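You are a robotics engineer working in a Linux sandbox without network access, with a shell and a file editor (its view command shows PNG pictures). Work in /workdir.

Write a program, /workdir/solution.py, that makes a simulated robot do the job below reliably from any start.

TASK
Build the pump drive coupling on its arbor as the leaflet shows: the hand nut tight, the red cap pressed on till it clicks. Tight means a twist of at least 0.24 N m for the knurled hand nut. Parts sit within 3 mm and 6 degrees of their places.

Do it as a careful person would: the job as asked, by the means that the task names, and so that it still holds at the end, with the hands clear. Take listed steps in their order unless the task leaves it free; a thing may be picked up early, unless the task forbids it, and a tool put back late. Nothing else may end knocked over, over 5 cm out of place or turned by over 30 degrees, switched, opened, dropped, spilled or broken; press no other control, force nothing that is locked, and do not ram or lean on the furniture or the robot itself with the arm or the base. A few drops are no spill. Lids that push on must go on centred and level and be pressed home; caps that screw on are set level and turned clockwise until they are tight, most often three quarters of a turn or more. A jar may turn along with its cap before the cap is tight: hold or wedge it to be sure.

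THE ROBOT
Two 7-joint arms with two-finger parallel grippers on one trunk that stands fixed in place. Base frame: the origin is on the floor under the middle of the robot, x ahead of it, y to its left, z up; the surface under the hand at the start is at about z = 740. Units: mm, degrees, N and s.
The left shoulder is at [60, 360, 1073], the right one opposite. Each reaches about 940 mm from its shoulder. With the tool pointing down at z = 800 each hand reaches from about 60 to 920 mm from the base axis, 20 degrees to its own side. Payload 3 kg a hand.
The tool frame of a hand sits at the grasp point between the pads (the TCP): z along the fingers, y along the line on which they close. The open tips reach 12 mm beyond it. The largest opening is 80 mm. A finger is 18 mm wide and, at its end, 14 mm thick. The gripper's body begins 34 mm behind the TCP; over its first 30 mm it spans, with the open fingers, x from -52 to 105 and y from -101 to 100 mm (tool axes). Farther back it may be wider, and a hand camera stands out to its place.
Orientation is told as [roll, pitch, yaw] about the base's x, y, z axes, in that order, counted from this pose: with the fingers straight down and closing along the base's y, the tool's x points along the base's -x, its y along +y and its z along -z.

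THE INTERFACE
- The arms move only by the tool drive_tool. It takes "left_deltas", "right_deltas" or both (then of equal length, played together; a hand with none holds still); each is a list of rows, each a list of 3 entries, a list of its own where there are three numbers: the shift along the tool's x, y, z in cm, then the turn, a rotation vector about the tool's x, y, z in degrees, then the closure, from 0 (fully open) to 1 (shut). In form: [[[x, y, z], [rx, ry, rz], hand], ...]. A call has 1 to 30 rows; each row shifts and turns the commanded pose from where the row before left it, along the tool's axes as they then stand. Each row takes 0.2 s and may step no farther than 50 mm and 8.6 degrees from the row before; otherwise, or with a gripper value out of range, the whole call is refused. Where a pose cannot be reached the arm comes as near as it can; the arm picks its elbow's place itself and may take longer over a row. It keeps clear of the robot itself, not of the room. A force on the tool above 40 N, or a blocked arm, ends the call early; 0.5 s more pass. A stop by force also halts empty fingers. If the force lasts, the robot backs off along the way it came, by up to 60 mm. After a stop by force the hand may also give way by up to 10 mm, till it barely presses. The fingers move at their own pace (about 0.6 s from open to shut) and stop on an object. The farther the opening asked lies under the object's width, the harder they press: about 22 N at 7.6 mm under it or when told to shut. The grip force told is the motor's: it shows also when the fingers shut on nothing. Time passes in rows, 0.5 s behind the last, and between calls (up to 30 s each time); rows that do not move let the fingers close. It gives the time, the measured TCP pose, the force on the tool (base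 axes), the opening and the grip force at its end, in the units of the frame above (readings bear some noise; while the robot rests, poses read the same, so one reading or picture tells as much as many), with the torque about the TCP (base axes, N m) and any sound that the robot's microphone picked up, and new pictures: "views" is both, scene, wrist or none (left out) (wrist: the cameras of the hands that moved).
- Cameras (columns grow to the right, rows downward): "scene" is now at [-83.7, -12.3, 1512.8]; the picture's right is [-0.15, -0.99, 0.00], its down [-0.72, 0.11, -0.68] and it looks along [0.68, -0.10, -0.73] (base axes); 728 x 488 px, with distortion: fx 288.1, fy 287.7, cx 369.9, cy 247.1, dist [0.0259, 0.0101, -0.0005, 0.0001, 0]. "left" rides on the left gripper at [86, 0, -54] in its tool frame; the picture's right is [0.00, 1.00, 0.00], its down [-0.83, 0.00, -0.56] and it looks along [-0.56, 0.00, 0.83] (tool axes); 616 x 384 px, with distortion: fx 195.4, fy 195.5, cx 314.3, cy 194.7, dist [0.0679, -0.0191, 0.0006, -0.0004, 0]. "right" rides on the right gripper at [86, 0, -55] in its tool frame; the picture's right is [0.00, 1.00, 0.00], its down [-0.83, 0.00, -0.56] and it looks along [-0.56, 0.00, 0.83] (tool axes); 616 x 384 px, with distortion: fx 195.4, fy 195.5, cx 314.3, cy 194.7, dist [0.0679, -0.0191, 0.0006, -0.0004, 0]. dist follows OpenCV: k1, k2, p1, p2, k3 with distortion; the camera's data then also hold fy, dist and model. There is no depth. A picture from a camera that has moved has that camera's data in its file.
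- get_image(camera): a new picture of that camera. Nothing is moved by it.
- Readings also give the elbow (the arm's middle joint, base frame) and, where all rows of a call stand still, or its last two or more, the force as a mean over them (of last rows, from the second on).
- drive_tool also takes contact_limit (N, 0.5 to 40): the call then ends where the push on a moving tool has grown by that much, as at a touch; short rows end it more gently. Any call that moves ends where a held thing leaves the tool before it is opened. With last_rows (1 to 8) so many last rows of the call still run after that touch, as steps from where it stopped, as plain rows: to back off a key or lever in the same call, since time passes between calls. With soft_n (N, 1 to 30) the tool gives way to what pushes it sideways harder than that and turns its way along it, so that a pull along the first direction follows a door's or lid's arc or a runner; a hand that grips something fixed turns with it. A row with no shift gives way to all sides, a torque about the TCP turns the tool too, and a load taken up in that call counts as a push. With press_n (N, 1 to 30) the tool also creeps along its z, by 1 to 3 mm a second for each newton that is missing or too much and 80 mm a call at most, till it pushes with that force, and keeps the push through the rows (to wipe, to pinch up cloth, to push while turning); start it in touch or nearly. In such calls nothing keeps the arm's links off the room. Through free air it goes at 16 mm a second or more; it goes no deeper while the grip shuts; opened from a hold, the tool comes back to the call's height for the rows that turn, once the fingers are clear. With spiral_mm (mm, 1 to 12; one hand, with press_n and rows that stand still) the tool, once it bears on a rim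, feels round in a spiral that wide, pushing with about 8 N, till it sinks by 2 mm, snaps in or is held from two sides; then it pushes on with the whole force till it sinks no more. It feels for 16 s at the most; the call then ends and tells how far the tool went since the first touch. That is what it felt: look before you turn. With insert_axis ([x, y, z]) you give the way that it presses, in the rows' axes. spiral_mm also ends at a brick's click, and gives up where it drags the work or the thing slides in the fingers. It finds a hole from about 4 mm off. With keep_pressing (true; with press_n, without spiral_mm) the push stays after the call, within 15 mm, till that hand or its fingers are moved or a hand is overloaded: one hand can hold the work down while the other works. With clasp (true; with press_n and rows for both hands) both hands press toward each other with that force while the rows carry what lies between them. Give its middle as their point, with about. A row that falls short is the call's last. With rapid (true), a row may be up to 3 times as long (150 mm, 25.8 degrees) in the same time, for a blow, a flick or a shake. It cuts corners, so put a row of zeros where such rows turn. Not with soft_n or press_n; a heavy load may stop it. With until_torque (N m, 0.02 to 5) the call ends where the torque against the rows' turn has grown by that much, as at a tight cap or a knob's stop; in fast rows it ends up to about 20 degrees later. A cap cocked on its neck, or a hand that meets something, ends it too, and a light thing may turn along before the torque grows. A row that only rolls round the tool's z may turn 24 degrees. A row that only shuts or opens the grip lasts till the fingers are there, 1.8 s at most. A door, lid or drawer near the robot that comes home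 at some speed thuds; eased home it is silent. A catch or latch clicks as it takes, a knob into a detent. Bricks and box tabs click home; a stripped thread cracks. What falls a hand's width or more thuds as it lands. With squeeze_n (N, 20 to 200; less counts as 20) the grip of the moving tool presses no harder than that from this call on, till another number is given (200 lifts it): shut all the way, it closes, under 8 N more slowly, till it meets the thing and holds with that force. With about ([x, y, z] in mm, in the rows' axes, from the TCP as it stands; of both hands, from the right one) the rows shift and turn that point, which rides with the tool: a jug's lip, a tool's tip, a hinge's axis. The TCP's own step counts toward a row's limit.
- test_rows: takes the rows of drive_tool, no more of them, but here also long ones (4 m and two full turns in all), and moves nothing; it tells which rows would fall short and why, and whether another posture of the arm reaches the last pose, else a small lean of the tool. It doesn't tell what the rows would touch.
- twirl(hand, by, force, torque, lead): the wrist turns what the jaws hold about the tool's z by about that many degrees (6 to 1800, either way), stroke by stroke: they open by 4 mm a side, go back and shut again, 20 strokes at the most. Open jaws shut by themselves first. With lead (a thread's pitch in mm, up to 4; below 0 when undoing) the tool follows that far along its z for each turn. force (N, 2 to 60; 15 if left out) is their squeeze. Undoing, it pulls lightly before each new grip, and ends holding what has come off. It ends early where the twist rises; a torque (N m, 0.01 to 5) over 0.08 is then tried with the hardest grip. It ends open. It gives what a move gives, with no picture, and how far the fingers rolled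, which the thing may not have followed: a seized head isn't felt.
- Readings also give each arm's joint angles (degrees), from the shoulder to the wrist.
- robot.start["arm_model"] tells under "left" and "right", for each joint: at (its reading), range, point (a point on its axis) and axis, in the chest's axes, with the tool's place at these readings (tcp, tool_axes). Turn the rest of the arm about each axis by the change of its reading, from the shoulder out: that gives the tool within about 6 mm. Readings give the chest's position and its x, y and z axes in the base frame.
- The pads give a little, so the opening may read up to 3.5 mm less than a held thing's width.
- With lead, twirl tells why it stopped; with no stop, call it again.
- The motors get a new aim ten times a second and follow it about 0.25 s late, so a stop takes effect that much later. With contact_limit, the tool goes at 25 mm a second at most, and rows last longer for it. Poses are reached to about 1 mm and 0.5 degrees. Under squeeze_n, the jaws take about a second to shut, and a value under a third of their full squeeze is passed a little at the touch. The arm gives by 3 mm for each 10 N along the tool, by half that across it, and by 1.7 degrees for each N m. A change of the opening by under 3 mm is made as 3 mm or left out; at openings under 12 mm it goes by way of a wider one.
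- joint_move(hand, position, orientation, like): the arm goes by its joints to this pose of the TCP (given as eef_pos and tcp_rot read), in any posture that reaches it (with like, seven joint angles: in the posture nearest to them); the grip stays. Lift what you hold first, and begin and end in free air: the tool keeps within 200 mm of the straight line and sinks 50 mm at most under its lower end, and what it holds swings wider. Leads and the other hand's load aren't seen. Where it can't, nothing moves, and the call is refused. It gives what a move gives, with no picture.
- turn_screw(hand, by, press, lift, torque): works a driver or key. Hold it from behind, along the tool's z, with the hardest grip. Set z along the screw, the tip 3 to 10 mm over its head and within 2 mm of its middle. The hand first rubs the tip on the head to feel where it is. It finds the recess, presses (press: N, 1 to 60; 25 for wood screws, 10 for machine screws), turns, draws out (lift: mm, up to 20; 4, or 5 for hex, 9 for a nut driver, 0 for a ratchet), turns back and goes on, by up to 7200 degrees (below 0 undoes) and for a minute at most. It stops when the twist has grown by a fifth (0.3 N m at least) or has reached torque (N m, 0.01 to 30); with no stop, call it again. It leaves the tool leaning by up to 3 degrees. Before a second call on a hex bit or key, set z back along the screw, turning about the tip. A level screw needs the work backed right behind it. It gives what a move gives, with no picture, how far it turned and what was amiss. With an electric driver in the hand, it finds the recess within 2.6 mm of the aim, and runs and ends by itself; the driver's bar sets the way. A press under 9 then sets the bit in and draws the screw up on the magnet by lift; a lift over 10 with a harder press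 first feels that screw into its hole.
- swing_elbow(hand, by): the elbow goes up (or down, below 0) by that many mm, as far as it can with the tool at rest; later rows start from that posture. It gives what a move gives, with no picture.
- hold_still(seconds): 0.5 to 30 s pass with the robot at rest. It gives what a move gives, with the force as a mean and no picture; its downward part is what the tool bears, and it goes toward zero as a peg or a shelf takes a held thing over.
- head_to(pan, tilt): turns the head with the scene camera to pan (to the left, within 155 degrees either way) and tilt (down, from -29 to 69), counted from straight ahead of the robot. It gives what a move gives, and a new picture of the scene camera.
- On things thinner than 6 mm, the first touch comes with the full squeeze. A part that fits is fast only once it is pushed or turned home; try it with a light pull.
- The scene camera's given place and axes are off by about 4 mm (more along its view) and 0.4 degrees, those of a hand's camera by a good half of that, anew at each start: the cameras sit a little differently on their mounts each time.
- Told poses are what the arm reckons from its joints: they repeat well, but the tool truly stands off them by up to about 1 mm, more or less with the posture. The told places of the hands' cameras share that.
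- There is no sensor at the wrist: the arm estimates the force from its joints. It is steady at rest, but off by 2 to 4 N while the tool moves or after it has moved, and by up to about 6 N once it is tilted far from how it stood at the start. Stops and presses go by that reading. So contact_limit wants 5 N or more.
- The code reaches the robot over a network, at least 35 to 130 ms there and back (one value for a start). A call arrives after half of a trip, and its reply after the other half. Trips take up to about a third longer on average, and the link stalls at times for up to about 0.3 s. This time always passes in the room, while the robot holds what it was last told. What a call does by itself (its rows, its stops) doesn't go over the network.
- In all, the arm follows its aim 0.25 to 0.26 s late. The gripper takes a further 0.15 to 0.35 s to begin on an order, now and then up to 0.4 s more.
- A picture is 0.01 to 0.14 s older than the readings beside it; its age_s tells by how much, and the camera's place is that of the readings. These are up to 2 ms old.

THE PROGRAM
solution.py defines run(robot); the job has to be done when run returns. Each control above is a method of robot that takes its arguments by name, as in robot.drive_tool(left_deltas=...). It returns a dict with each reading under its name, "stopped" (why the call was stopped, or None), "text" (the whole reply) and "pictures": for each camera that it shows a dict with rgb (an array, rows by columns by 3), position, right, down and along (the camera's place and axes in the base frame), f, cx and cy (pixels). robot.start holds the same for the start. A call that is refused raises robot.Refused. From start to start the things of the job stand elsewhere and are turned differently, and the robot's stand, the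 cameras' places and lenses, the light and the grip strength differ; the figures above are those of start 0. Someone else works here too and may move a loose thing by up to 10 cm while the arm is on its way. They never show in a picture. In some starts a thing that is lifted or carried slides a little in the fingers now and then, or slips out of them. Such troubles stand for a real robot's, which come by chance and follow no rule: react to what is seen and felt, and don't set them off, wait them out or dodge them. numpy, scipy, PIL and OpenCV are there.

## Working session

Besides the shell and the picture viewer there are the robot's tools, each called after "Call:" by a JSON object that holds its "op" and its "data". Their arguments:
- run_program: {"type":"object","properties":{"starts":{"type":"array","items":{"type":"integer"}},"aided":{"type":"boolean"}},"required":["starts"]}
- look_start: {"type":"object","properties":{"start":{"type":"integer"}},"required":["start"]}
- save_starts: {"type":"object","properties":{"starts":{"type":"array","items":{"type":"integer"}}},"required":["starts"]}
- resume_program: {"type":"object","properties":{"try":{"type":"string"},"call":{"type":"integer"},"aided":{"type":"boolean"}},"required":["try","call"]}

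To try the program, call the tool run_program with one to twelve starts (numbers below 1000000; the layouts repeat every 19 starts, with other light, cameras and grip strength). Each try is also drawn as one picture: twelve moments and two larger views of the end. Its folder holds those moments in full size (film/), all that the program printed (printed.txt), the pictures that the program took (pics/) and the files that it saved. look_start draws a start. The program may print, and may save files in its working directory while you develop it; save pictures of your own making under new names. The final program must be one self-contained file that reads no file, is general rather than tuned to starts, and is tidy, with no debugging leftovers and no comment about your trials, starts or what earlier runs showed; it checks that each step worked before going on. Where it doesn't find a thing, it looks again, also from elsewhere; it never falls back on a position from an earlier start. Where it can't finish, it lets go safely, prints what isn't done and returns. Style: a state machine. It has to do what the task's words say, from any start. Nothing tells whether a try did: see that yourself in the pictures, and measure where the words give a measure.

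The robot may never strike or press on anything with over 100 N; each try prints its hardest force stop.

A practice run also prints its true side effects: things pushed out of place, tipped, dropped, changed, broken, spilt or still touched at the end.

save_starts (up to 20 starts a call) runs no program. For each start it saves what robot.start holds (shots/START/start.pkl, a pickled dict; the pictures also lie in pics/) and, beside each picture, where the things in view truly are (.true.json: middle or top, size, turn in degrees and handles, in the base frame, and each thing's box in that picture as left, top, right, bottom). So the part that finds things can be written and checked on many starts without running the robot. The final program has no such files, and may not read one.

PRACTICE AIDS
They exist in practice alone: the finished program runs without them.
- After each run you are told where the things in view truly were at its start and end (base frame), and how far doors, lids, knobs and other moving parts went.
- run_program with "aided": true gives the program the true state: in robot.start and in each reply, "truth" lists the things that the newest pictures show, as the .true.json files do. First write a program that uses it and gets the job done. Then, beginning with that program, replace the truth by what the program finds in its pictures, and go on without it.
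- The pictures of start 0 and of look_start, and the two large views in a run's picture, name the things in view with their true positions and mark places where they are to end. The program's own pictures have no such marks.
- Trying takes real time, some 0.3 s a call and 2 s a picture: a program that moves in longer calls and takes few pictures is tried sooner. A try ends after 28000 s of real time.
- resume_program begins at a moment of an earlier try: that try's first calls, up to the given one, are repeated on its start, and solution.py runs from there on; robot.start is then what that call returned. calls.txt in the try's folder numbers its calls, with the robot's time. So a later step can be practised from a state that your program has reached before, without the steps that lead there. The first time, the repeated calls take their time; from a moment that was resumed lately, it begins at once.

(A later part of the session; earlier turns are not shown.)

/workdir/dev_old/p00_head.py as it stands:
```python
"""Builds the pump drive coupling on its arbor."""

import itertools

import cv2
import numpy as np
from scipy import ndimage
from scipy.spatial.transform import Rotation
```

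Call:
{"op": "run_program", "data": {"starts": [4,7,8,9,10,11,12,13,14,16,17,18], "aided": true}}

```text
start 4: the program ran to its end; ended at 834 s after 414 calls; force stops 0; side effects: none; picture: runs/018_start4/film.png
truly, at the start (base frame, mm): drive pin middle [719.0, 180.0, 762.0], turned -37.0 degrees; coupling bush middle [572.0, -118.0, 757.0], turned -76.0 degrees; drive pin middle [750.0, 131.0, 762.0], turned 53.0 degrees; coupling bush middle [539.0, -266.0, 757.0], turned 163.0 degrees; drive pin middle [658.0, 387.0, 762.0], turned 76.0 degrees; coupling bush middle [757.0, 24.0, 757.0], turned 164.0 degrees; drive pin middle [504.0, 196.0, 762.0], turned 38.0 degrees; coupling bush middle [673.0, -108.0, 757.0], turned -180.0 degrees; square-bore drive hub middle [424.0, 341.0, 753.0], turned 13.0 degrees; spacer collar middle [664.0, 475.0, 745.0], turned 152.0 degrees; pump-side hub middle [449.0, 70.0, 756.0], turned 163.0 degrees; thrust washer middle [649.0, -250.0, 754.0], turned -92.0 degrees; knurled hand nut middle [499.0, -75.0, 748.0], turned 156.0 degrees; thread guard cap middle [668.0, 344.0, 747.0], turned 13.0 degrees; washer stand middle [649.0, -250.0, 746.0], turned -92.0 degrees; pin rack middle [725.0, 340.0, 750.0], turned -90.0 degrees
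truly, at the end (base frame, mm): drive pin middle [609.0, 59.0, 788.0], turned -87.0 degrees; coupling bush middle [554.0, -82.0, 752.0], turned -73.0 degrees; drive pin middle [661.0, 60.0, 788.0], turned 134.0 degrees; coupling bush middle [608.0, 112.0, 793.0], turned -122.0 degrees; drive pin middle [608.0, 112.0, 788.0], turned -95.0 degrees; coupling bush middle [609.0, 59.0, 793.0], turned -152.0 degrees; drive pin middle [661.0, 112.0, 788.0], turned 138.0 degrees; coupling bush middle [661.0, 112.0, 793.0], turned 36.0 degrees; square-bore drive hub middle [635.0, 86.0, 777.0], turned 0.0 degrees; spacer collar middle [635.0, 85.0, 795.0], turned 73.0 degrees; pump-side hub middle [449.0, 70.0, 756.0], turned 163.0 degrees; thrust washer middle [649.0, -250.0, 754.0], turned -92.0 degrees; knurled hand nut middle [499.0, -75.0, 748.0], turned 156.0 degrees; thread guard cap middle [668.0, 344.0, 747.0], turned 13.0 degrees; washer stand middle [649.0, -250.0, 746.0], turned -92.0 degrees; pin rack middle [725.0, 340.0, 750.0], turned -90.0 degrees
Not done: bush, pump hub, washer, nut, cap (8 tries to find the part failed).

start 7: the program ran to its end; ended at 294 s after 176 calls; force stops 5, the hardest at 40 N; side effects: cp pin0 is still touched; picture: runs/018_start7/film.png
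truly, at the start (base frame, mm): drive pin middle [393.0, 161.0, 762.0], turned -109.0 degrees; coupling bush middle [789.0, 30.0, 757.0], turned -129.0 degrees; drive pin middle [589.0, 428.0, 762.0], turned 77.0 degrees; coupling bush middle [667.0, -320.0, 757.0], turned 83.0 degrees; drive pin middle [726.0, 101.0, 762.0], turned 99.0 degrees; coupling bush middle [681.0, -18.0, 757.0], turned -78.0 degrees; drive pin middle [776.0, 74.0, 762.0], turned -6.0 degrees; coupling bush middle [634.0, -107.0, 757.0], turned 52.0 degrees; square-bore drive hub middle [570.0, 298.0, 753.0], turned 83.0 degrees; spacer collar middle [459.0, 131.0, 745.0], turned 80.0 degrees; pump-side hub middle [525.0, -106.0, 756.0], turned -117.0 degrees; thrust washer middle [516.0, -246.0, 754.0], turned -100.0 degrees; knurled hand nut middle [641.0, -212.0, 748.0], turned -54.0 degrees; thread guard cap middle [773.0, 271.0, 747.0], turned -136.0 degrees; washer stand middle [516.0, -246.0, 746.0], turned -100.0 degrees; pin rack middle [725.0, 340.0, 750.0], turned -90.0 degrees
truly, at the end (base frame, mm): drive pin middle [431.0, 154.0, 881.0], turned -107.0 degrees; coupling bush middle [789.0, 30.0, 757.0], turned -129.0 degrees; drive pin middle [660.0, 111.0, 788.0], turned 148.0 degrees; coupling bush middle [667.0, -320.0, 757.0], turned 83.0 degrees; drive pin middle [726.0, 101.0, 762.0], turned 99.0 degrees; coupling bush middle [681.0, -18.0, 757.0], turned -78.0 degrees; drive pin middle [776.0, 74.0, 762.0], turned -6.0 degrees; coupling bush middle [634.0, -107.0, 757.0], turned 52.0 degrees; square-bore drive hub middle [635.0, 85.0, 777.0], turned 0.0 degrees; spacer collar middle [635.0, 85.0, 795.0], turned 27.0 degrees; pump-side hub middle [525.0, -106.0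, 756.0], turned -117.0 degrees; thrust washer middle [516.0, -246.0, 754.0], turned -100.0 degrees; knurled hand nut middle [641.0, -212.0, 748.0], turned -54.0 degrees; thread guard cap middle [773.0, 271.0, 747.0], turned -136.0 degrees; pin rack middle [725.0, 340.0, 750.0], turned -90.0 degrees; washer stand middle [516.0, -246.0, 746.0], turned -100.0 degrees
Not done: pin, pin, pin, bush, bush, bush, bush, pump hub, washer, nut, cap (row 1 steps farther than a row can; nothing moved).

start 8: the program ran to its end; ended at 501 s after 253 calls; force stops 0; side effects: none; picture: runs/018_start8/film.png
truly, at the start (base frame, mm): drive pin middle [892.0, 210.0, 762.0], turned 112.0 degrees; coupling bush middle [781.0, -26.0, 757.0], turned -125.0 degrees; drive pin middle [674.0, 110.0, 762.0], turned -8.0 degrees; coupling bush middle [725.0, -18.0, 757.0], turned 39.0 degrees; drive pin middle [516.0, 276.0, 762.0], turned -106.0 degrees; coupling bush middle [494.0, -100.0, 757.0], turned 15.0 degrees; drive pin middle [628.0, 92.0, 762.0], turned -161.0 degrees; coupling bush middle [688.0, -462.0, 757.0], turned 98.0 degrees; square-bore drive hub middle [488.0, 144.0, 753.0], turned 108.0 degrees; spacer collar middle [539.0, -23.0, 745.0], turned 11.0 degrees; pump-side hub middle [694.0, -284.0, 756.0], turned 29.0 degrees; thrust washer middle [487.0, -377.0, 754.0], turned -53.0 degrees; knurled hand nut middle [512.0, -218.0, 748.0], turned -158.0 degrees; thread guard cap middle [592.0, 87.0, 747.0], turned 140.0 degrees; washer stand middle [487.0, -377.0, 746.0], turned -53.0 degrees; pin rack middle [725.0, 190.0, 750.0], turned -90.0 degrees
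truly, at the end (base frame, mm): drive pin middle [892.0, 210.0, 762.0], turned 112.0 degrees; coupling bush middle [781.0, -26.0, 757.0], turned -125.0 degrees; drive pin middle [608.0, -39.0, 788.0], turned -68.0 degrees; coupling bush middle [725.0, -18.0, 757.0], turned 39.0 degrees; drive pin middle [609.0, -91.0, 788.0], turned 164.0 degrees; coupling bush middle [494.0, -100.0, 757.0], turned 15.0 degrees; drive pin middle [661.0, -38.0, 788.0], turned 99.0 degrees; coupling bush middle [688.0, -462.0, 757.0], turned 98.0 degrees; square-bore drive hub middle [635.0, -65.0, 777.0], turned 1.0 degrees; spacer collar middle [635.0, -65.0, 795.0], turned 120.0 degrees; pump-side hub middle [694.0, -284.0, 756.0], turned 29.0 degrees; thrust washer middle [487.0, -377.0, 754.0], turned -53.0 degrees; knurled hand nut middle [512.0, -218.0, 748.0], turned -158.0 degrees; thread guard cap middle [592.0, 87.0, 747.0], turned 140.0 degrees; washer stand middle [487.0, -377.0, 746.0], turned -53.0 degrees; pin rack middle [725.0, 190.0, 750.0], turned -90.0 degrees
Not done: pin, bush, bush, bush, bush, pump hub, washer, nut, cap (8 tries to find the part failed).

start 9: the program ran to its end; ended at 581 s after 293 calls; force stops 0; side effects: none; picture: runs/018_start9/film.png
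truly, at the start (base frame, mm): drive pin middle [635.0, 257.0, 762.0], turned -137.0 degrees; coupling bush middle [770.0, -59.0, 757.0], turned -99.0 degrees; drive pin middle [645.0, 210.0, 762.0], turned -146.0 degrees; coupling bush middle [647.0, -369.0, 757.0], turned 47.0 degrees; drive pin middle [773.0, 110.0, 762.0], turned 70.0 degrees; coupling bush middle [857.0, -341.0, 757.0], turned 39.0 degrees; drive pin middle [730.0, 118.0, 762.0], turned 138.0 degrees; coupling bush middle [574.0, -292.0, 757.0], turned -18.0 degrees; square-bore drive hub middle [549.0, 430.0, 753.0], turned 69.0 degrees; spacer collar middle [488.0, 125.0, 745.0], turned -130.0 degrees; pump-side hub middle [465.0, -83.0, 756.0], turned -135.0 degrees; thrust washer middle [675.0, -261.0, 754.0], turned -116.0 degrees; knurled hand nut middle [824.0, -173.0, 748.0], turned -64.0 degrees; thread guard cap middle [807.0, 381.0, 747.0], turned 99.0 degrees; washer stand middle [675.0, -261.0, 746.0], turned -116.0 degrees
truly, at the end (base frame, mm): drive pin middle [626.0, 203.0, 746.0], turned 169.0 degrees; coupling bush middle [770.0, -59.0, 757.0], turned -99.0 degrees; drive pin middle [662.0, 111.0, 788.0], turned -55.0 degrees; coupling bush middle [647.0, -369.0, 757.0], turned 47.0 degrees; drive pin middle [609.0, 59.0, 788.0], turned 70.0 degrees; coupling bush middle [857.0, -341.0, 757.0], turned 39.0 degrees; drive pin middle [609.0, 111.0, 788.0], turned 68.0 degrees; coupling bush middle [574.0, -292.0, 757.0], turned -18.0 degrees; square-bore drive hub middle [635.0, 85.0, 777.0], turned -1.0 degrees; spacer collar middle [635.0, 85.0, 795.0], turned 169.0 degrees; pump-side hub middle [465.0, -83.0, 756.0], turned -135.0 degrees; thrust washer middle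 [675.0, -261.0, 754.0], turned -116.0 degrees; knurled hand nut middle [824.0, -173.0, 748.0], turned -64.0 degrees; thread guard cap middle [807.0, 381.0, 747.0], turned 99.0 degrees; pin rack middle [725.0, 340.0, 750.0], turned -90.0 degrees; coupling leaflet middle [913.0, 100.0, 873.0], turned -90.0 degrees
Not done: pin, bush, bush, bush, bush, pump hub, washer, nut, cap (8 tries to find the part failed).

start 10: the program ran to its end; ended at 755 s after 337 calls; force stops 0; side effects: none; picture: runs/018_start10/film.png
truly, at the start (base frame, mm): drive pin middle [584.0, 212.0, 762.0], turned 166.0 degrees; coupling bush middle [544.0, -479.0, 757.0], turned -148.0 degrees; drive pin middle [460.0, 114.0, 762.0], turned 124.0 degrees; coupling bush middle [765.0, -174.0, 757.0], turned -26.0 degrees; drive pin middle [768.0, -44.0, 762.0], turned -138.0 degrees; coupling bush middle [760.0, -410.0, 757.0], turned 132.0 degrees; drive pin middle [608.0, 61.0, 762.0], turned 136.0 degrees; coupling bush middle [735.0, -467.0, 757.0], turned 122.0 degrees; square-bore drive hub middle [471.0, -72.0, 753.0], turned -95.0 degrees; spacer collar middle [538.0, 191.0, 745.0], turned -89.0 degrees; pump-side hub middle [678.0, -283.0, 756.0], turned -162.0 degrees; thrust washer middle [610.0, -447.0, 754.0], turned -91.0 degrees; knurled hand nut middle [565.0, -254.0, 748.0], turned 36.0 degrees; thread guard cap middle [498.0, 274.0, 747.0], turned -100.0 degrees; washer stand middle [610.0, -447.0, 746.0], turned -91.0 degrees; pin rack middle [725.0, 140.0, 750.0], turned -90.0 degrees
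truly, at the end (base frame, mm): drive pin middle [609.0, -141.0, 788.0], turned 75.0 degrees; coupling bush middle [609.0, -89.0, 793.0], turned -44.0 degrees; drive pin middle [609.0, -89.0, 788.0], turned -176.0 degrees; coupling bush middle [661.0, -142.0, 793.0], turned 163.0 degrees; drive pin middle [661.0, -142.0, 788.0], turned 40.0 degrees; coupling bush middle [609.0, -141.0, 793.0], turned -149.0 degrees; drive pin middle [661.0, -89.0, 788.0], turned 64.0 degrees; coupling bush middle [662.0, -89.0, 793.0], turned 132.0 degrees; square-bore drive hub middle [635.0, -115.0, 777.0], turned -91.0 degrees; pump-side hub middle [635.0, -115.0, 816.0], turned 179.0 degrees; thrust washer middle [635.0, -115.0, 834.0], turned -16.0 degrees; knurled hand nut middle [635.0, -115.0, 844.0], turned -6.0 degrees; thread guard cap middle [635.0, -115.0, 863.0], turned -147.0 degrees; inlet dust cap middle [565.0, 460.0, 748.0], turned -90.0 degrees; washer stand middle [610.0, -447.0, 746.0], turned -91.0 degrees; wide clamping sleeve middle [565.0, 535.0, 756.0], turned -90.0 degrees
The coupling is built.

start 11: the program ran to its end; ended at 592 s after 281 calls; force stops 0; side effects: none; picture: runs/018_start11/film.png
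truly, at the start (base frame, mm): drive pin middle [704.0, -29.0, 762.0], turned 41.0 degrees; coupling bush middle [769.0, -357.0, 757.0], turned 140.0 degrees; drive pin middle [470.0, 168.0, 762.0], turned 115.0 degrees; coupling bush middle [488.0, -398.0, 757.0], turned -65.0 degrees; drive pin middle [479.0, 120.0, 762.0], turned 13.0 degrees; coupling bush middle [548.0, -100.0, 757.0], turned -122.0 degrees; drive pin middle [743.0, -39.0, 762.0], turned -3.0 degrees; coupling bush middle [634.0, -130.0, 757.0], turned -106.0 degrees; square-bore drive hub middle [612.0, 173.0, 753.0], turned -67.0 degrees; spacer collar middle [536.0, 298.0, 745.0], turned -18.0 degrees; pump-side hub middle [701.0, -240.0, 756.0], turned 91.0 degrees; thrust washer middle [600.0, -324.0, 754.0], turned -89.0 degrees; knurled hand nut middle [706.0, -382.0, 748.0], turned 7.0 degrees; thread guard cap middle [447.0, -50.0, 747.0], turned -125.0 degrees; washer stand middle [600.0, -324.0, 746.0], turned -89.0 degrees
truly, at the end (base frame, mm): drive pin middle [704.0, -29.0, 762.0], turned 41.0 degrees; coupling bush middle [769.0, -357.0, 757.0], turned 140.0 degrees; drive pin middle [609.0, 11.0, 788.0], turned 177.0 degrees; coupling bush middle [488.0, -398.0, 757.0], turned -65.0 degrees; drive pin middle [661.0, 11.0, 788.0], turned 112.0 degrees; coupling bush middle [548.0, -100.0, 757.0], turned -122.0 degrees; drive pin middle [609.0, -41.0, 788.0], turned 57.0 degrees; coupling bush middle [634.0, -130.0, 757.0], turned -106.0 degrees; square-bore drive hub middle [635.0, -15.0, 777.0], turned -90.0 degrees; spacer collar middle [635.0, -15.0, 795.0], turned -89.0 degrees; pump-side hub middle [701.0, -240.0, 756.0], turned 91.0 degrees; thrust washer middle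 [600.0, -324.0, 754.0], turned -89.0 degrees; knurled hand nut middle [706.0, -382.0, 748.0], turned 7.0 degrees; thread guard cap middle [447.0, -50.0, 747.0], turned -125.0 degrees; pin rack middle [725.0, 240.0, 750.0], turned -90.0 degrees; washer stand middle [600.0, -324.0, 746.0], turned -89.0 degrees
Not done: pin, bush, bush, bush, bush, pump hub, washer, nut, cap (8 tries to find the part failed).

start 12: the program ran to its end; ended at 781 s after 348 calls; force stops 0; side effects: none; picture: runs/018_start12/film.png
truly, at the start (base frame, mm): drive pin middle [530.0, 139.0, 762.0], turned 31.0 degrees; coupling bush middle [769.0, 14.0, 757.0], turned -113.0 degrees; drive pin middle [663.0, 320.0, 762.0], turned 142.0 degrees; coupling bush middle [706.0, -284.0, 757.0], turned 126.0 degrees; drive pin middle [669.0, -103.0, 762.0], turned -137.0 degrees; coupling bush middle [883.0, -338.0, 757.0], turned -160.0 degrees; drive pin middle [770.0, 335.0, 762.0], turned -8.0 degrees; coupling bush middle [781.0, -288.0, 757.0], turned -108.0 degrees; square-bore drive hub middle [466.0, 15.0, 753.0], turned 65.0 degrees; spacer collar middle [840.0, 255.0, 745.0], turned 27.0 degrees; pump-side hub middle [602.0, -198.0, 756.0], turned 31.0 degrees; thrust washer middle [506.0, -327.0, 754.0], turned -68.0 degrees; knurled hand nut middle [735.0, -152.0, 748.0], turned -122.0 degrees; thread guard cap middle [647.0, 149.0, 747.0], turned 102.0 degrees; pin rack middle [725.0, 240.0, 750.0], turned -90.0 degrees; washer stand middle [506.0, -327.0, 746.0], turned -68.0 degrees
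truly, at the end (base frame, mm): drive pin middle [661.0, 11.0, 788.0], turned 132.0 degrees; coupling bush middle [609.0, -41.0, 793.0], turned -77.0 degrees; drive pin middle [610.0, -41.0, 788.0], turned 33.0 degrees; coupling bush middle [661.0, 11.0, 793.0], turned 172.0 degrees; drive pin middle [609.0, 11.0, 788.0], turned -108.0 degrees; coupling bush middle [662.0, -41.0, 793.0], turned -45.0 degrees; coupling bush middle [609.0, 11.0, 793.0], turned -122.0 degrees; square-bore drive hub middle [635.0, -15.0, 777.0], turned 90.0 degrees; pump-side hub middle [635.0, -14.0, 816.0], turned 90.0 degrees; thrust washer middle [635.0, -15.0, 834.0], turned 16.0 degrees; knurled hand nut middle [635.0, -15.0, 844.0], turned -123.0 degrees; thread guard cap middle [635.0, -15.0, 863.0], turned 149.0 degrees; washer stand middle [506.0, -327.0, 746.0], turned -68.0 degrees; pin rack middle [725.0, 240.0, 750.0], turned -90.0 degrees; wide clamping sleeve middle [565.0, 635.0, 756.0], turned -90.0 degrees
The coupling is built.

start 13: the program ran to its end; ended at 516 s after 261 calls; force stops 0; side effects: none; picture: runs/018_start13/film.png
truly, at the start (base frame, mm): drive pin middle [604.0, 165.0, 762.0], turned -94.0 degrees; coupling bush middle [652.0, -508.0, 757.0], turned 112.0 degrees; drive pin middle [724.0, 254.0, 762.0], turned -11.0 degrees; coupling bush middle [836.0, -330.0, 757.0], turned -161.0 degrees; drive pin middle [703.0, 51.0, 762.0], turned 105.0 degrees; coupling bush middle [663.0, -424.0, 757.0], turned 119.0 degrees; drive pin middle [944.0, 265.0, 762.0], turned 176.0 degrees; coupling bush middle [856.0, -451.0, 757.0], turned -130.0 degrees; square-bore drive hub middle [521.0, 38.0, 753.0], turned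 163.0 degrees; spacer collar middle [686.0, 386.0, 745.0], turned 132.0 degrees; pump-side hub middle [740.0, -214.0, 756.0], turned -129.0 degrees; thrust washer middle [498.0, -351.0, 754.0], turned -74.0 degrees; knurled hand nut middle [798.0, -49.0, 748.0], turned 24.0 degrees; thread guard cap middle [847.0, 76.0, 747.0], turned 50.0 degrees; pin rack middle [775.0, 190.0, 750.0], turned -90.0 degrees; washer stand middle [498.0, -351.0, 746.0], turned -74.0 degrees
truly, at the end (base frame, mm): drive pin middle [710.0, -38.0, 788.0], turned -3.0 degrees; coupling bush middle [652.0, -508.0, 757.0], turned 112.0 degrees; drive pin middle [660.0, -92.0, 788.0], turned -161.0 degrees; coupling bush middle [836.0, -330.0, 757.0], turned -161.0 degrees; drive pin middle [658.0, -39.0, 788.0], turned 76.0 degrees; coupling bush middle [663.0, -424.0, 757.0], turned 119.0 degrees; drive pin middle [944.0, 265.0, 762.0], turned 176.0 degrees; coupling bush middle [856.0, -451.0, 757.0], turned -130.0 degrees; square-bore drive hub middle [685.0, -65.0, 777.0], turned -178.0 degrees; spacer collar middle [685.0, -65.0, 795.0], turned 54.0 degrees; pump-side hub middle [740.0, -214.0, 756.0], turned -129.0 degrees; thrust washer middle [498.0, -351.0, 754.0], turned -74.0 degrees; knurled hand nut middle [798.0, -49.0, 748.0], turned 24.0 degrees; thread guard cap middle [847.0, 76.0, 747.0], turned 50.0 degrees; washer stand middle [498.0, -351.0, 746.0], turned -74.0 degrees; pin rack middle [775.0, 190.0, 750.0], turned -90.0 degrees
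Not done: pin, bush, bush, bush, bush, pump hub, washer, nut, cap (8 tries to find the part failed).

start 14: the program ran to its end; ended at 739 s after 356 calls; force stops 0; side effects: pressed on wallx- with the arm or base; picture: runs/018_start14/film.png
truly, at the start (base frame, mm): drive pin middle [598.0, 249.0, 762.0], turned 0.0 degrees; coupling bush middle [604.0, -311.0, 757.0], turned -33.0 degrees; drive pin middle [557.0, 193.0, 762.0], turned 49.0 degrees; coupling bush middle [749.0, -92.0, 757.0], turned 58.0 degrees; drive pin middle [764.0, 24.0, 762.0], turned -1.0 degrees; coupling bush middle [703.0, -422.0, 757.0], turned 88.0 degrees; drive pin middle [500.0, 372.0, 762.0], turned 55.0 degrees; coupling bush middle [681.0, -231.0, 757.0], turned -159.0 degrees; square-bore drive hub middle [824.0, 344.0, 753.0], turned -101.0 degrees; spacer collar middle [449.0, 206.0, 745.0], turned -87.0 degrees; pump-side hub middle [778.0, -309.0, 756.0], turned -5.0 degrees; thrust washer middle [597.0, -176.0, 754.0], turned -98.0 degrees; knurled hand nut middle [524.0, 22.0, 748.0], turned -84.0 degrees; thread guard cap middle [777.0, 78.0, 747.0], turned 91.0 degrees; washer stand middle [597.0, -176.0, 746.0], turned -98.0 degrees; pin rack middle [725.0, 290.0, 750.0], turned -90.0 degrees
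truly, at the end (base frame, mm): drive pin middle [661.0, 61.0, 788.0], turned 90.0 degrees; coupling bush middle [604.0, -311.0, 757.0], turned -33.0 degrees; drive pin middle [609.0, 61.0, 788.0], turned -3.0 degrees; coupling bush middle [749.0, -92.0, 757.0], turned 58.0 degrees; drive pin middle [609.0, 9.0, 788.0], turned 29.0 degrees; coupling bush middle [703.0, -422.0, 757.0], turned 88.0 degrees; drive pin middle [561.0, 178.0, 746.0], turned 127.0 degrees; coupling bush middle [681.0, -231.0, 757.0], turned -159.0 degrees; square-bore drive hub middle [635.0, 35.0, 777.0], turned -90.0 degrees; spacer collar middle [635.0, 35.0, 795.0], turned -147.0 degrees; pump-side hub middle [778.0, -309.0, 756.0], turned -5.0 degrees; thrust washer middle [597.0, -176.0, 754.0], turned -98.0 degrees; knurled hand nut middle [524.0, 22.0, 748.0], turned -84.0 degrees; washer stand middle [597.0, -176.0, 746.0], turned -98.0 degrees; pin rack middle [725.0, 290.0, 750.0], turned -90.0 degrees; coupling leaflet middle [929.0, 35.0, 873.0], turned -90.0 degrees
Not done: pin, bush, bush, bush, bush, pump hub, washer, nut, cap (8 tries to find the part failed).

start 16: the program ran to its end; ended at 737 s after 333 calls; force stops 0; side effects: none; picture: runs/018_start16/film.png
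truly, at the start (base frame, mm): drive pin middle [723.0, 279.0, 762.0], turned -76.0 degrees; coupling bush middle [756.0, -73.0, 757.0], turned 10.0 degrees; drive pin middle [542.0, 52.0, 762.0], turned -79.0 degrees; coupling bush middle [655.0, -90.0, 757.0], turned -90.0 degrees; drive pin middle [792.0, 38.0, 762.0], turned 155.0 degrees; coupling bush middle [759.0, -293.0, 757.0], turned 180.0 degrees; drive pin middle [597.0, 378.0, 762.0], turned -100.0 degrees; coupling bush middle [820.0, -138.0, 757.0], turned -127.0 degrees; square-bore drive hub middle [634.0, 275.0, 753.0], turned 92.0 degrees; spacer collar middle [503.0, 398.0, 745.0], turned 159.0 degrees; pump-side hub middle [555.0, -107.0, 756.0], turned -118.0 degrees; thrust washer middle [674.0, -199.0, 754.0], turned -103.0 degrees; knurled hand nut middle [755.0, -213.0, 748.0], turned 140.0 degrees; thread guard cap middle [837.0, 338.0, 747.0], turned -104.0 degrees; washer stand middle [674.0, -199.0, 746.0], turned -103.0 degrees
truly, at the end (base frame, mm): drive pin middle [659.0, 59.0, 788.0], turned 165.0 degrees; coupling bush middle [659.0, 59.0, 793.0], turned 69.0 degrees; drive pin middle [659.0, 111.0, 788.0], turned 151.0 degrees; coupling bush middle [711.0, 111.0, 793.0], turned 111.0 degrees; coupling bush middle [659.0, 112.0, 793.0], turned -130.0 degrees; drive pin middle [711.0, 111.0, 788.0], turned -31.0 degrees; coupling bush middle [711.0, 59.0, 793.0], turned 2.0 degrees; square-bore drive hub middle [685.0, 85.0, 777.0], turned 90.0 degrees; pump-side hub middle [685.0, 85.0, 816.0], turned -90.0 degrees; thrust washer middle [685.0, 85.0, 834.0], turned -20.0 degrees; knurled hand nut middle [685.0, 85.0, 844.0], turned 120.0 degrees; thread guard cap middle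 [685.0, 85.0, 863.0], turned -152.0 degrees; washer stand middle [674.0, -199.0, 746.0], turned -103.0 degrees
The coupling is built.

start 17: the program ran to its end; ended at 950 s after 454 calls; force stops 0; side effects: none; picture: runs/018_start17/film.png
truly, at the start (base frame, mm): drive pin middle [638.0, 253.0, 762.0], turned 82.0 degrees; coupling bush middle [685.0, -204.0, 757.0], turned -152.0 degrees; drive pin middle [720.0, -44.0, 762.0], turned 178.0 degrees; coupling bush middle [777.0, -193.0, 757.0], turned -64.0 degrees; drive pin middle [763.0, 58.0, 762.0], turned 113.0 degrees; coupling bush middle [456.0, 131.0, 757.0], turned 170.0 degrees; drive pin middle [752.0, 125.0, 762.0], turned 115.0 degrees; coupling bush middle [764.0, -353.0, 757.0], turned 166.0 degrees; square-bore drive hub middle [377.0, 244.0, 753.0], turned 165.0 degrees; spacer collar middle [798.0, 336.0, 745.0], turned -65.0 degrees; pump-side hub middle [617.0, -72.0, 756.0], turned 11.0 degrees; thrust washer middle [536.0, -204.0, 754.0], turned -123.0 degrees; knurled hand nut middle [834.0, -306.0, 748.0], turned -22.0 degrees; thread guard cap middle [767.0, 181.0, 747.0], turned -9.0 degrees; washer stand middle [536.0, -204.0, 746.0], turned -123.0 degrees; pin rack middle [725.0, 340.0, 750.0], turned -90.0 degrees
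truly, at the end (base frame, mm): drive pin middle [660.0, 112.0, 788.0], turned 171.0 degrees; coupling bush middle [609.0, 111.0, 793.0], turned -103.0 degrees; drive pin middle [608.0, 111.0, 788.0], turned 170.0 degrees; coupling bush middle [662.0, 59.0, 793.0], turned 87.0 degrees; drive pin middle [662.0, 59.0, 788.0], turned -156.0 degrees; coupling bush middle [660.0, 112.0, 793.0], turned -90.0 degrees; drive pin middle [609.0, 58.0, 788.0], turned 104.0 degrees; coupling bush middle [609.0, 59.0, 793.0], turned -75.0 degrees; square-bore drive hub middle [635.0, 85.0, 777.0], turned 91.0 degrees; pump-side hub middle [635.0, 85.0, 816.0], turned 0.0 degrees; thrust washer middle [635.0, 85.0, 834.0], turned -160.0 degrees; knurled hand nut middle [635.0, 85.0, 844.0], turned -75.0 degrees; thread guard cap middle [793.0, 122.0, 747.0], turned -18.0 degrees; washer stand middle [536.0, -204.0, 746.0], turned -123.0 degrees; pin rack middle [725.0, 340.0, 750.0], turned -90.0 degrees
Not done: cap (8 tries to find the part failed).

start 18: the program ran to its end; ended at 1019 s after 514 calls; force stops 1, the hardest at 48 N; side effects: none; picture: runs/018_start18/film.png
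truly, at the start (base frame, mm): drive pin middle [770.0, 66.0, 762.0], turned 137.0 degrees; coupling bush middle [696.0, -172.0, 757.0], turned 147.0 degrees; drive pin middle [506.0, 301.0, 762.0], turned -44.0 degrees; coupling bush middle [760.0, -360.0, 757.0], turned -108.0 degrees; drive pin middle [728.0, 237.0, 762.0], turned 58.0 degrees; coupling bush middle [762.0, 26.0, 757.0], turned -179.0 degrees; drive pin middle [632.0, -104.0, 762.0], turned -107.0 degrees; coupling bush middle [886.0, -396.0, 757.0], turned 5.0 degrees; square-bore drive hub middle [889.0, 323.0, 753.0], turned 85.0 degrees; spacer collar middle [660.0, 318.0, 745.0], turned 88.0 degrees; pump-side hub middle [420.0, -174.0, 756.0], turned -118.0 degrees; thrust washer middle [668.0, -283.0, 754.0], turned -121.0 degrees; knurled hand nut middle [539.0, -206.0, 748.0], turned -96.0 degrees; thread guard cap middle [717.0, 326.0, 747.0], turned -114.0 degrees; pin rack middle [775.0, 240.0, 750.0], turned -90.0 degrees; washer stand middle [668.0, -283.0, 746.0], turned -121.0 degrees
truly, at the end (base frame, mm): drive pin middle [658.0, -40.0, 788.0], turned 147.0 degrees; coupling bush middle [712.0, 10.0, 793.0], turned 148.0 degrees; drive pin middle [712.0, 10.0, 788.0], turned 67.0 degrees; coupling bush middle [660.0, 12.0, 793.0], turned -94.0 degrees; drive pin middle [660.0, 12.0, 788.0], turned -151.0 degrees; coupling bush middle [762.0, 26.0, 757.0], turned -179.0 degrees; drive pin middle [699.0, -37.0, 798.0], turned 136.0 degrees; coupling bush middle [658.0, -41.0, 793.0], turned 26.0 degrees; square-bore drive hub middle [685.0, -15.0, 777.0], turned 89.0 degrees; spacer collar middle [685.0, -15.0, 795.0], turned 10.0 degrees; pump-side hub middle [420.0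, -174.0, 756.0], turned -118.0 degrees; thrust washer middle [668.0, -283.0, 754.0], turned -121.0 degrees; knurled hand nut middle [539.0, -206.0, 748.0], turned -96.0 degrees; thread guard cap middle [717.0, 326.0, 747.0], turned -114.0 degrees; washer stand middle [668.0, -283.0, 746.0], turned -121.0 degrees; inlet dust cap middle [615.0, 560.0, 748.0], turned -90.0 degrees
Not done: bush, pump hub, washer, nut, cap (8 tries to find the part failed).
```

```bash
cd /workdir; ls; ls dev runs | head -100; wc -l dev/p*.py dev/dbg.py
```

```text
__pycache__
dev
dev_old
mk.sh
pics
runs
shots
solution.py
start0
summ.py
summ2.py
dev:
al.py
cs.py
dbg.py
dims.py
dv.py
e1.py
e2.py
e3.py
e4.py
ed.py
geo.py
layouts.pkl
lib0.py
meas0.py
mont.py
mounts.pkl
mounts2.pkl
p00_head.py
p10_geom.py
p20_models.py
p30_view.py
p40_find.py
p50_arm.py
p60_plan.py
p70_job.py
rep.py
sv.py
t1.py
t10.py
t11.py
t2.py
t3.py
t5.py
t6.py
t7.py
t8.py
t9.py
truth.py
x1.py
x2.py
x3.py
x3b.py
x4.py
xlib.py

runs:
002_start0
003_start0
004_start0
005_start12
005_start13
005_start15
005_start4
006_start0
007_start0
008_start0
009_start0
010_start0
011_start0
012_start19
012_start20
012_start21
012_start22
012_start23
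012_start24
012_start25
012_start26
012_start27
012_start28
013_start29
013_start30
013_start31
013_start32
013_start33
013_start34
013_start35
013_start36
013_start37
014_start0
015_start0
016_start0
017_start1
017_start2
017_start3
017_start4
017_start5
017_start6
018_start10
018_start11
018_start12
018_start13
018_start14
018_start16
018_start17
018_start18
018_start4
018_start7
018_start8
018_start9
   12 dev/p00_head.py
  209 dev/p10_geom.py
   77 dev/p20_models.py
  173 dev/p30_view.py
  130 dev/p40_find.py
  143 dev/p50_arm.py
  164 dev/p60_plan.py
  406 dev/p70_job.py
   41 dev/dbg.py
 1355 total
```

```bash
cd /workdir; cat dev/p00_head.py dev/p10_geom.py dev/p20_models.py
```

```text
"""Builds the pump drive coupling on its arbor."""

import collections
import functools
import heapq
import itertools

import cv2
import numpy as np
from scipy.spatial.transform import Rotation


# ---------------------------------------------------------------- geometry

UP = np.array([0.0, 0.0, 1.0])
FINGERS_DOWN = np.diag([-1.0, 1.0, -1.0])


def turn(vector):
    """Rotation matrix of a rotation vector in degrees."""
    return Rotation.from_rotvec(np.asarray(vector, float), degrees=True).as_matrix()


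def rotvec(matrix):
    return Rotation.from_matrix(matrix).as_rotvec(degrees=True)


def wrap(angle, period=360.0):
    return (angle + period / 2) % period - period / 2


def heading(vector):
    return float(np.degrees(np.arctan2(vector[1], vector[0])))


def flat(angle):
    """Level unit vector with this heading."""
    return np.array([np.cos(np.radians(angle)), np.sin(np.radians(angle)), 0.0])


def norm(vector):
    return float(np.linalg.norm(vector))


def attitude(yaw, tilt=0.0):
    """Tool axes for a yaw and a tilt about the closing line; a tilt above 0 raises the camera."""
    (x, y, _), (c, s, _) = flat(yaw), flat(tilt)
    return np.array([[-x * c, -y, -x * s], [-y * c, x, -y * s], [s, 0.0, -c]])


class Pose:
    """A frame: its origin p and its axes R."""

    def __init__(self, p, R=None):
        self.p = np.array(p, float)
        self.R = np.eye(3) if R is None else np.array(R, float)

    def __mul__(self, other):
        return Pose(self.out(other.p), self.R @ other.R)

    def inverse(self):
        return Pose(-self.R.T @ self.p, self.R.T)

    def out(self, points):
        return np.asarray(points, float) @ self.R.T + self.p

    def into(self, points):
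        return (np.asarray(points, float) - self.p) @ self.R

    def shifted(self, shift):
        return Pose(self.p + shift, self.R)

    def raised(self, height):
        return self.shifted(height * UP)

    def nudged(self, six):
        """Shifted and turned along its own axes."""
        return self * Pose(six[:3], turn(six[3:]))

    @property
    def yaw(self):
        return heading(self.R[:, 0])


def upright(x, y, z, yaw=0.0):
    return Pose([x, y, z], turn([0, 0, yaw]))


class Solid:
    """A cylinder (one size: its radius) or a box (two half sizes) that stands along z.

    A hole only adds its rim to what is seen. lean shears the solid along x as it rises.
    """

    def __init__(self, size, z0, z1, at=(0.0, 0.0), hole=False, foot=True, lean=0.0):
        self.round = np.isscalar(size)
        self.half = np.array([size, size] if self.round else size, float)
        self.z0, self.z1, self.at = z0, z1, np.array(at, float)
        self.hole, self.foot, self.lean = hole, foot, np.array([lean, 0.0])

    def across(self, points):
        return points[..., :2] - self.at - self.lean * points[..., 2:]

    def spot(self, xy, z):
        return np.c_[xy + self.at + self.lean * z, np.full(len(xy), z)]

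    def distance(self, points):
        """Distance of points from the solid, below 0 inside it."""
        xy = self.across(points)
        if self.round:
            side = np.hypot(xy[..., 0], xy[..., 1]) - self.half[0]
        else:
            x, y = (np.abs(xy[..., 0]) - self.half[0]) / np.hypot(1, self.lean[0]), np.abs(xy[..., 1]) - self.half[1]
            side = np.hypot(np.maximum(x, 0), np.maximum(y, 0)) + np.minimum(np.maximum(x, y), 0)
        end = np.maximum(self.z0 - points[..., 2], points[..., 2] - self.z1)
        return np.hypot(np.maximum(side, 0), np.maximum(end, 0)) + np.minimum(np.maximum(side, end), 0)

    def hides(self, points, eye, grow):
        """Which points have the solid, grown by so much, between them and the eye."""
        xy, half = self.across(points), self.half + grow
        ray = np.c_[self.across(eye) - xy, eye[2] - points[:, 2]]
        ray = np.where(np.abs(ray) < 1e-9, 1e-9, ray)
        a, b = (self.z0 - grow - points[:, 2]) / ray[:, 2], (self.z1 + grow - points[:, 2]) / ray[:, 2]
        enter, leave = np.maximum(np.minimum(a, b), 0), np.minimum(np.maximum(a, b), 1)
        if self.round:
            square = (ray[:, :2] ** 2).sum(1)
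            middle = -(xy * ray[:, :2]).sum(1) / square
            reach = middle ** 2 - ((xy ** 2).sum(1) - half[0] ** 2) / square
            root = np.sqrt(np.maximum(reach, 0))
            return np.maximum(enter, middle - root) < np.minimum(leave, middle + root)
        a, b = (-half - xy) / ray[:, :2], (half - xy) / ray[:, :2]
        return np.maximum(enter, np.minimum(a, b).max(1)) < np.minimum(leave, np.maximum(a, b).min(1))

    def rim(self, step, grow=0.0):
        """Points round the solid's section, grown by so much, and the normals there."""
        half = np.maximum(self.half + grow, 0.01)
        if self.round:
            angle = np.linspace(0, 2 * np.pi, 4 * max(2, int(np.ceil(1.6 * half[0] / step))), endpoint=False)
            normal = np.c_[np.cos(angle), np.sin(angle)]
            return half[0] * normal, normal
        rim, normal = [], []
        for face in np.array([[1, 0], [0, 1], [-1, 0], [0, -1]]):
            along = np.abs(face[::-1])
            shares = np.linspace(-1, 1, 1 + int(np.ceil(2 * (along @ half) / step)))
            rim.append(face * half + shares[:, None] * along * half)
            normal.append(np.tile(face, (len(shares), 1)))
        return np.vstack(rim), np.vstack(normal).astype(float)

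    def skin(self, step, grow=0.0):
        """Points all over the surface of the solid, grown by so much."""
        low, high = self.z0 - grow, max(self.z1 + grow, self.z0 - grow)
        points = [self.spot(self.rim(step, grow)[0], z)
                  for z in np.linspace(low, high, 1 + int(np.ceil((high - low) / step)))]
        for inset in np.arange(step, self.half.min() + grow + step / 2, step):
            points += [self.spot(self.rim(step, grow - inset)[0], z) for z in (low, high)]
        return np.vstack(points)

    def outline(self, eye, step):
        """Points on the edges as seen from the eye, and the edges' directions there."""
        rim, normal = self.rim(step)
        away = self.across(eye)
        if not self.round:
            corners = np.array([[1, 1], [1, -1], [-1, 1], [-1, -1]]) * self.half
            clear = (np.abs(rim) < self.half - 1).any(1)
            rim, normal = rim[clear], normal[clear]
        elif norm(away) > 1.3 * self.half[0]:
            side = np.arctan2(away[1], away[0]) + np.array([-1, 1]) * np.arccos(self.half[0] / norm(away))
            corners = self.half[0] * np.c_[np.cos(side), np.sin(side)]
        else:
            corners = np.zeros((0, 2))
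        along = np.c_[-normal[:, 1], normal[:, 0], np.zeros(len(rim))]
        points = [self.spot(rim, z) for z in (self.z1, self.z0)[:1 + self.foot]]
        ways = [along] * len(points)
        if not self.hole:
            for z in np.arange(self.z0 + 2, self.z1 - 1.9, step):
                points.append(self.spot(corners, z))
                ways.append(np.tile(np.r_[self.lean, 1], (len(corners), 1)))
        return np.vstack(points), np.vstack(ways)


class Body:
    """Solids at a pose, and the room that a hand has to leave round them."""

    def __init__(self, solids, pose, margin=0.0):
        self.solids, self.pose, self.margin = [solid for solid in solids if not solid.hole], pose, margin
        corners = np.vstack([solid.spot(np.array([-solid.half, solid.half]), z)
                             for solid in self.solids for z in (solid.z0, solid.z1)])
        self.middle, self.half = (corners.max(0) + corners.min(0)) / 2, np.ptp(corners, axis=0) / 2

    def distance(self, points):
        local = self.pose.into(points)
        return np.min([solid.distance(local) for solid in self.solids], axis=0)


def clearance(points, bodies, plenty=20.0):
    """The least room between the points and the bodies' margins, up to plenty."""
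    room, (x, y, z) = plenty, points.T.copy()
    for body in bodies:
        middle, half = body.pose.out(body.middle), np.abs(body.pose.R) @ body.half + room + body.margin
        near = (np.abs(z - middle[2]) < half[2]) & (np.abs(x - middle[0]) < half[0]) & (np.abs(y - middle[1]) < half[1])
        if near.any():
            room = min(room, body.distance(points[near]).min() - body.margin)
        if room <= 0:
            break
    return room


def hidden(points, eye, bodies, grow):
    """Which points are hidden from the eye by the bodies."""
    mask = np.zeros(len(points), bool)
    for body in bodies:
        local, local_eye = body.pose.into(points), body.pose.into(eye)
        for solid in body.solids:
            mask |= solid.hides(local, local_eye, grow)
    return mask


def grid(xs, ys, z):
    return np.stack(np.meshgrid(xs, ys, [z], indexing="ij"), -1).reshape(-1, 3).astype(float)


# ---------------------------------------------------------------- the kit and the hand (mm)

BENCH = 740.0
PIN_CIRCLE = 37.0
HOLE_ANGLES = (45, 135, 225, 315)
HOLES = [PIN_CIRCLE * flat(angle)[:2] for angle in HOLE_ANGLES]
ARBOR_TIP = 127.0


class Kind:
    """What a thing looks like and, for a part, how it is handled.

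    period: the turn after which it looks the same (0: round).
    grip: the width that the jaws meet; tip: how high above its foot the fingers end.
    seat: the height of its foot when it is home; entry: that of the top of what it goes on or into.
    fall: how far it may slide down by itself after the jaws let go.
    """

    def __init__(self, name, paint, solids, period=0, grip=0.0, tip=0.0, seat=0.0,
                 entry=ARBOR_TIP, fall=0.0):
        self.name, self.paint, self.solids, self.period = name, paint, solids, period
        self.grip, self.tip, self.seat, self.fall = grip, tip, seat, fall
        self.hover = entry - seat + 12
        base = solids[0]
        self.radius = norm(base.half) if not base.round else base.half[0]
        self.height = max(solid.z1 for solid in solids)
        inner = base.skin(min(self.radius / 3, 30), -min(2.0, (base.z1 - base.z0) / 2))
        inner = inner[inner[:, 2] < 45]
        for solid in solids[1:]:
            if solid.hole or solid.z0 >= base.z1:
                inner = inner[solid.distance(inner * [1, 1, 0] + solid.z1 * UP) > 1]
        self.inner = inner[np.random.default_rng(0).permutation(len(inner))[:32]]
        self.outer = base.spot(base.rim(self.radius / 2, 8)[0], 0.0)


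ARBOR = Kind("arbor", "slate", [Solid((61.9, 79.9), 0, 9.6), Solid(29.8, 9.6, 23.2), Solid((10, 10), 23.2, 46.5),
                                Solid(7.75, 46.5, 88.2), Solid(5.8, 88.2, 126.2)], period=180)
RACK = Kind("pin rack", "grey", [Solid((20, 82), 0, 20)]
            + [Solid(6.5, 0, 20, (0, y), hole=True) for y in (-63, -21, 21, 63)], period=180)
STAND = Kind("washer stand", "grey", [Solid((20, 24), 0, 3), Solid((20, 8), 3, 12)], period=180)
LEAFLET = Kind("leaflet", "grey", [Solid((2, 210), 0, 263, (2, 0), lean=0.53), Solid((95, 210), 0, 3, (98, 0)),
                                   Solid((2, 210), 0, 263, (191, 0), lean=-0.18)], period=360)

DRIVE_HUB = Kind("drive hub", "grey", [Solid(51.85, 0, 11.6), Solid(19.8, 11.6, 25.6, foot=False),
                                       Solid((10.6, 10.6), 0, 25.6, hole=True)]
                 + [Solid(6.5, 0, 11.6, at, hole=True) for at in HOLES],
                 period=90, grip=40, tip=14, seat=24, fall=2)
COLLAR = Kind("collar", "brass", [Solid(17.5, 0, 9.8), Solid(8.9, 0, 9.8, hole=True)],
              grip=35, tip=2, seat=50, fall=34)
PIN = Kind("pin", "steel", [Solid(5.9, 0, 43)], grip=12, tip=15, seat=26, entry=36, fall=2)
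BUSH = Kind("bush", "orange", [Solid(11.7, 0, 33), Solid(6.4, 0, 33, hole=True)],
            grip=23, tip=9, seat=36, entry=70, fall=8)
PUMP_HUB = Kind("pump hub", "blue", [Solid(51.8, 0, 11.6), Solid(19.9, 11.6, 31.4, foot=False),
                                     Solid(8.4, 0, 31.4, hole=True)]
                + [Solid(13.5, 0, 11.6, at, hole=True) for at in HOLES],
                period=90, grip=40, tip=14, seat=60, fall=4)
WASHER = Kind("washer", "black", [Solid(15.8, 0, 3.6), Solid(6.4, 0, 3.6, hole=True)],
              grip=31, tip=-2, seat=92, fall=8)
NUT = Kind("nut", "brass", [Solid(16.9, 4, 15.8), Solid(5.95, 0, 15.8, hole=True)],
           grip=35, tip=4, seat=106.5, fall=2)
CAP = Kind("cap", "red", [Solid(8.2, 0, 13.3)], grip=16, tip=2, seat=116)

ORDER = [DRIVE_HUB, COLLAR] + 4 * [PIN] + 4 * [BUSH] + [PUMP_HUB, WASHER, NUT, CAP]


def fingers(width):
    """The two fingers at this opening, in the tool's frame."""
    solids = []
    for side in (-1, 1):
        solids.append(Solid((9, 7), -10, 12, (0, side * (width / 2 + 7))))
        solids.append(Solid((11, 12), -40, -10, (0, side * (width / 2 + 15))))
    return solids


PALM = [Solid((23, 102), -126, -34)]
```

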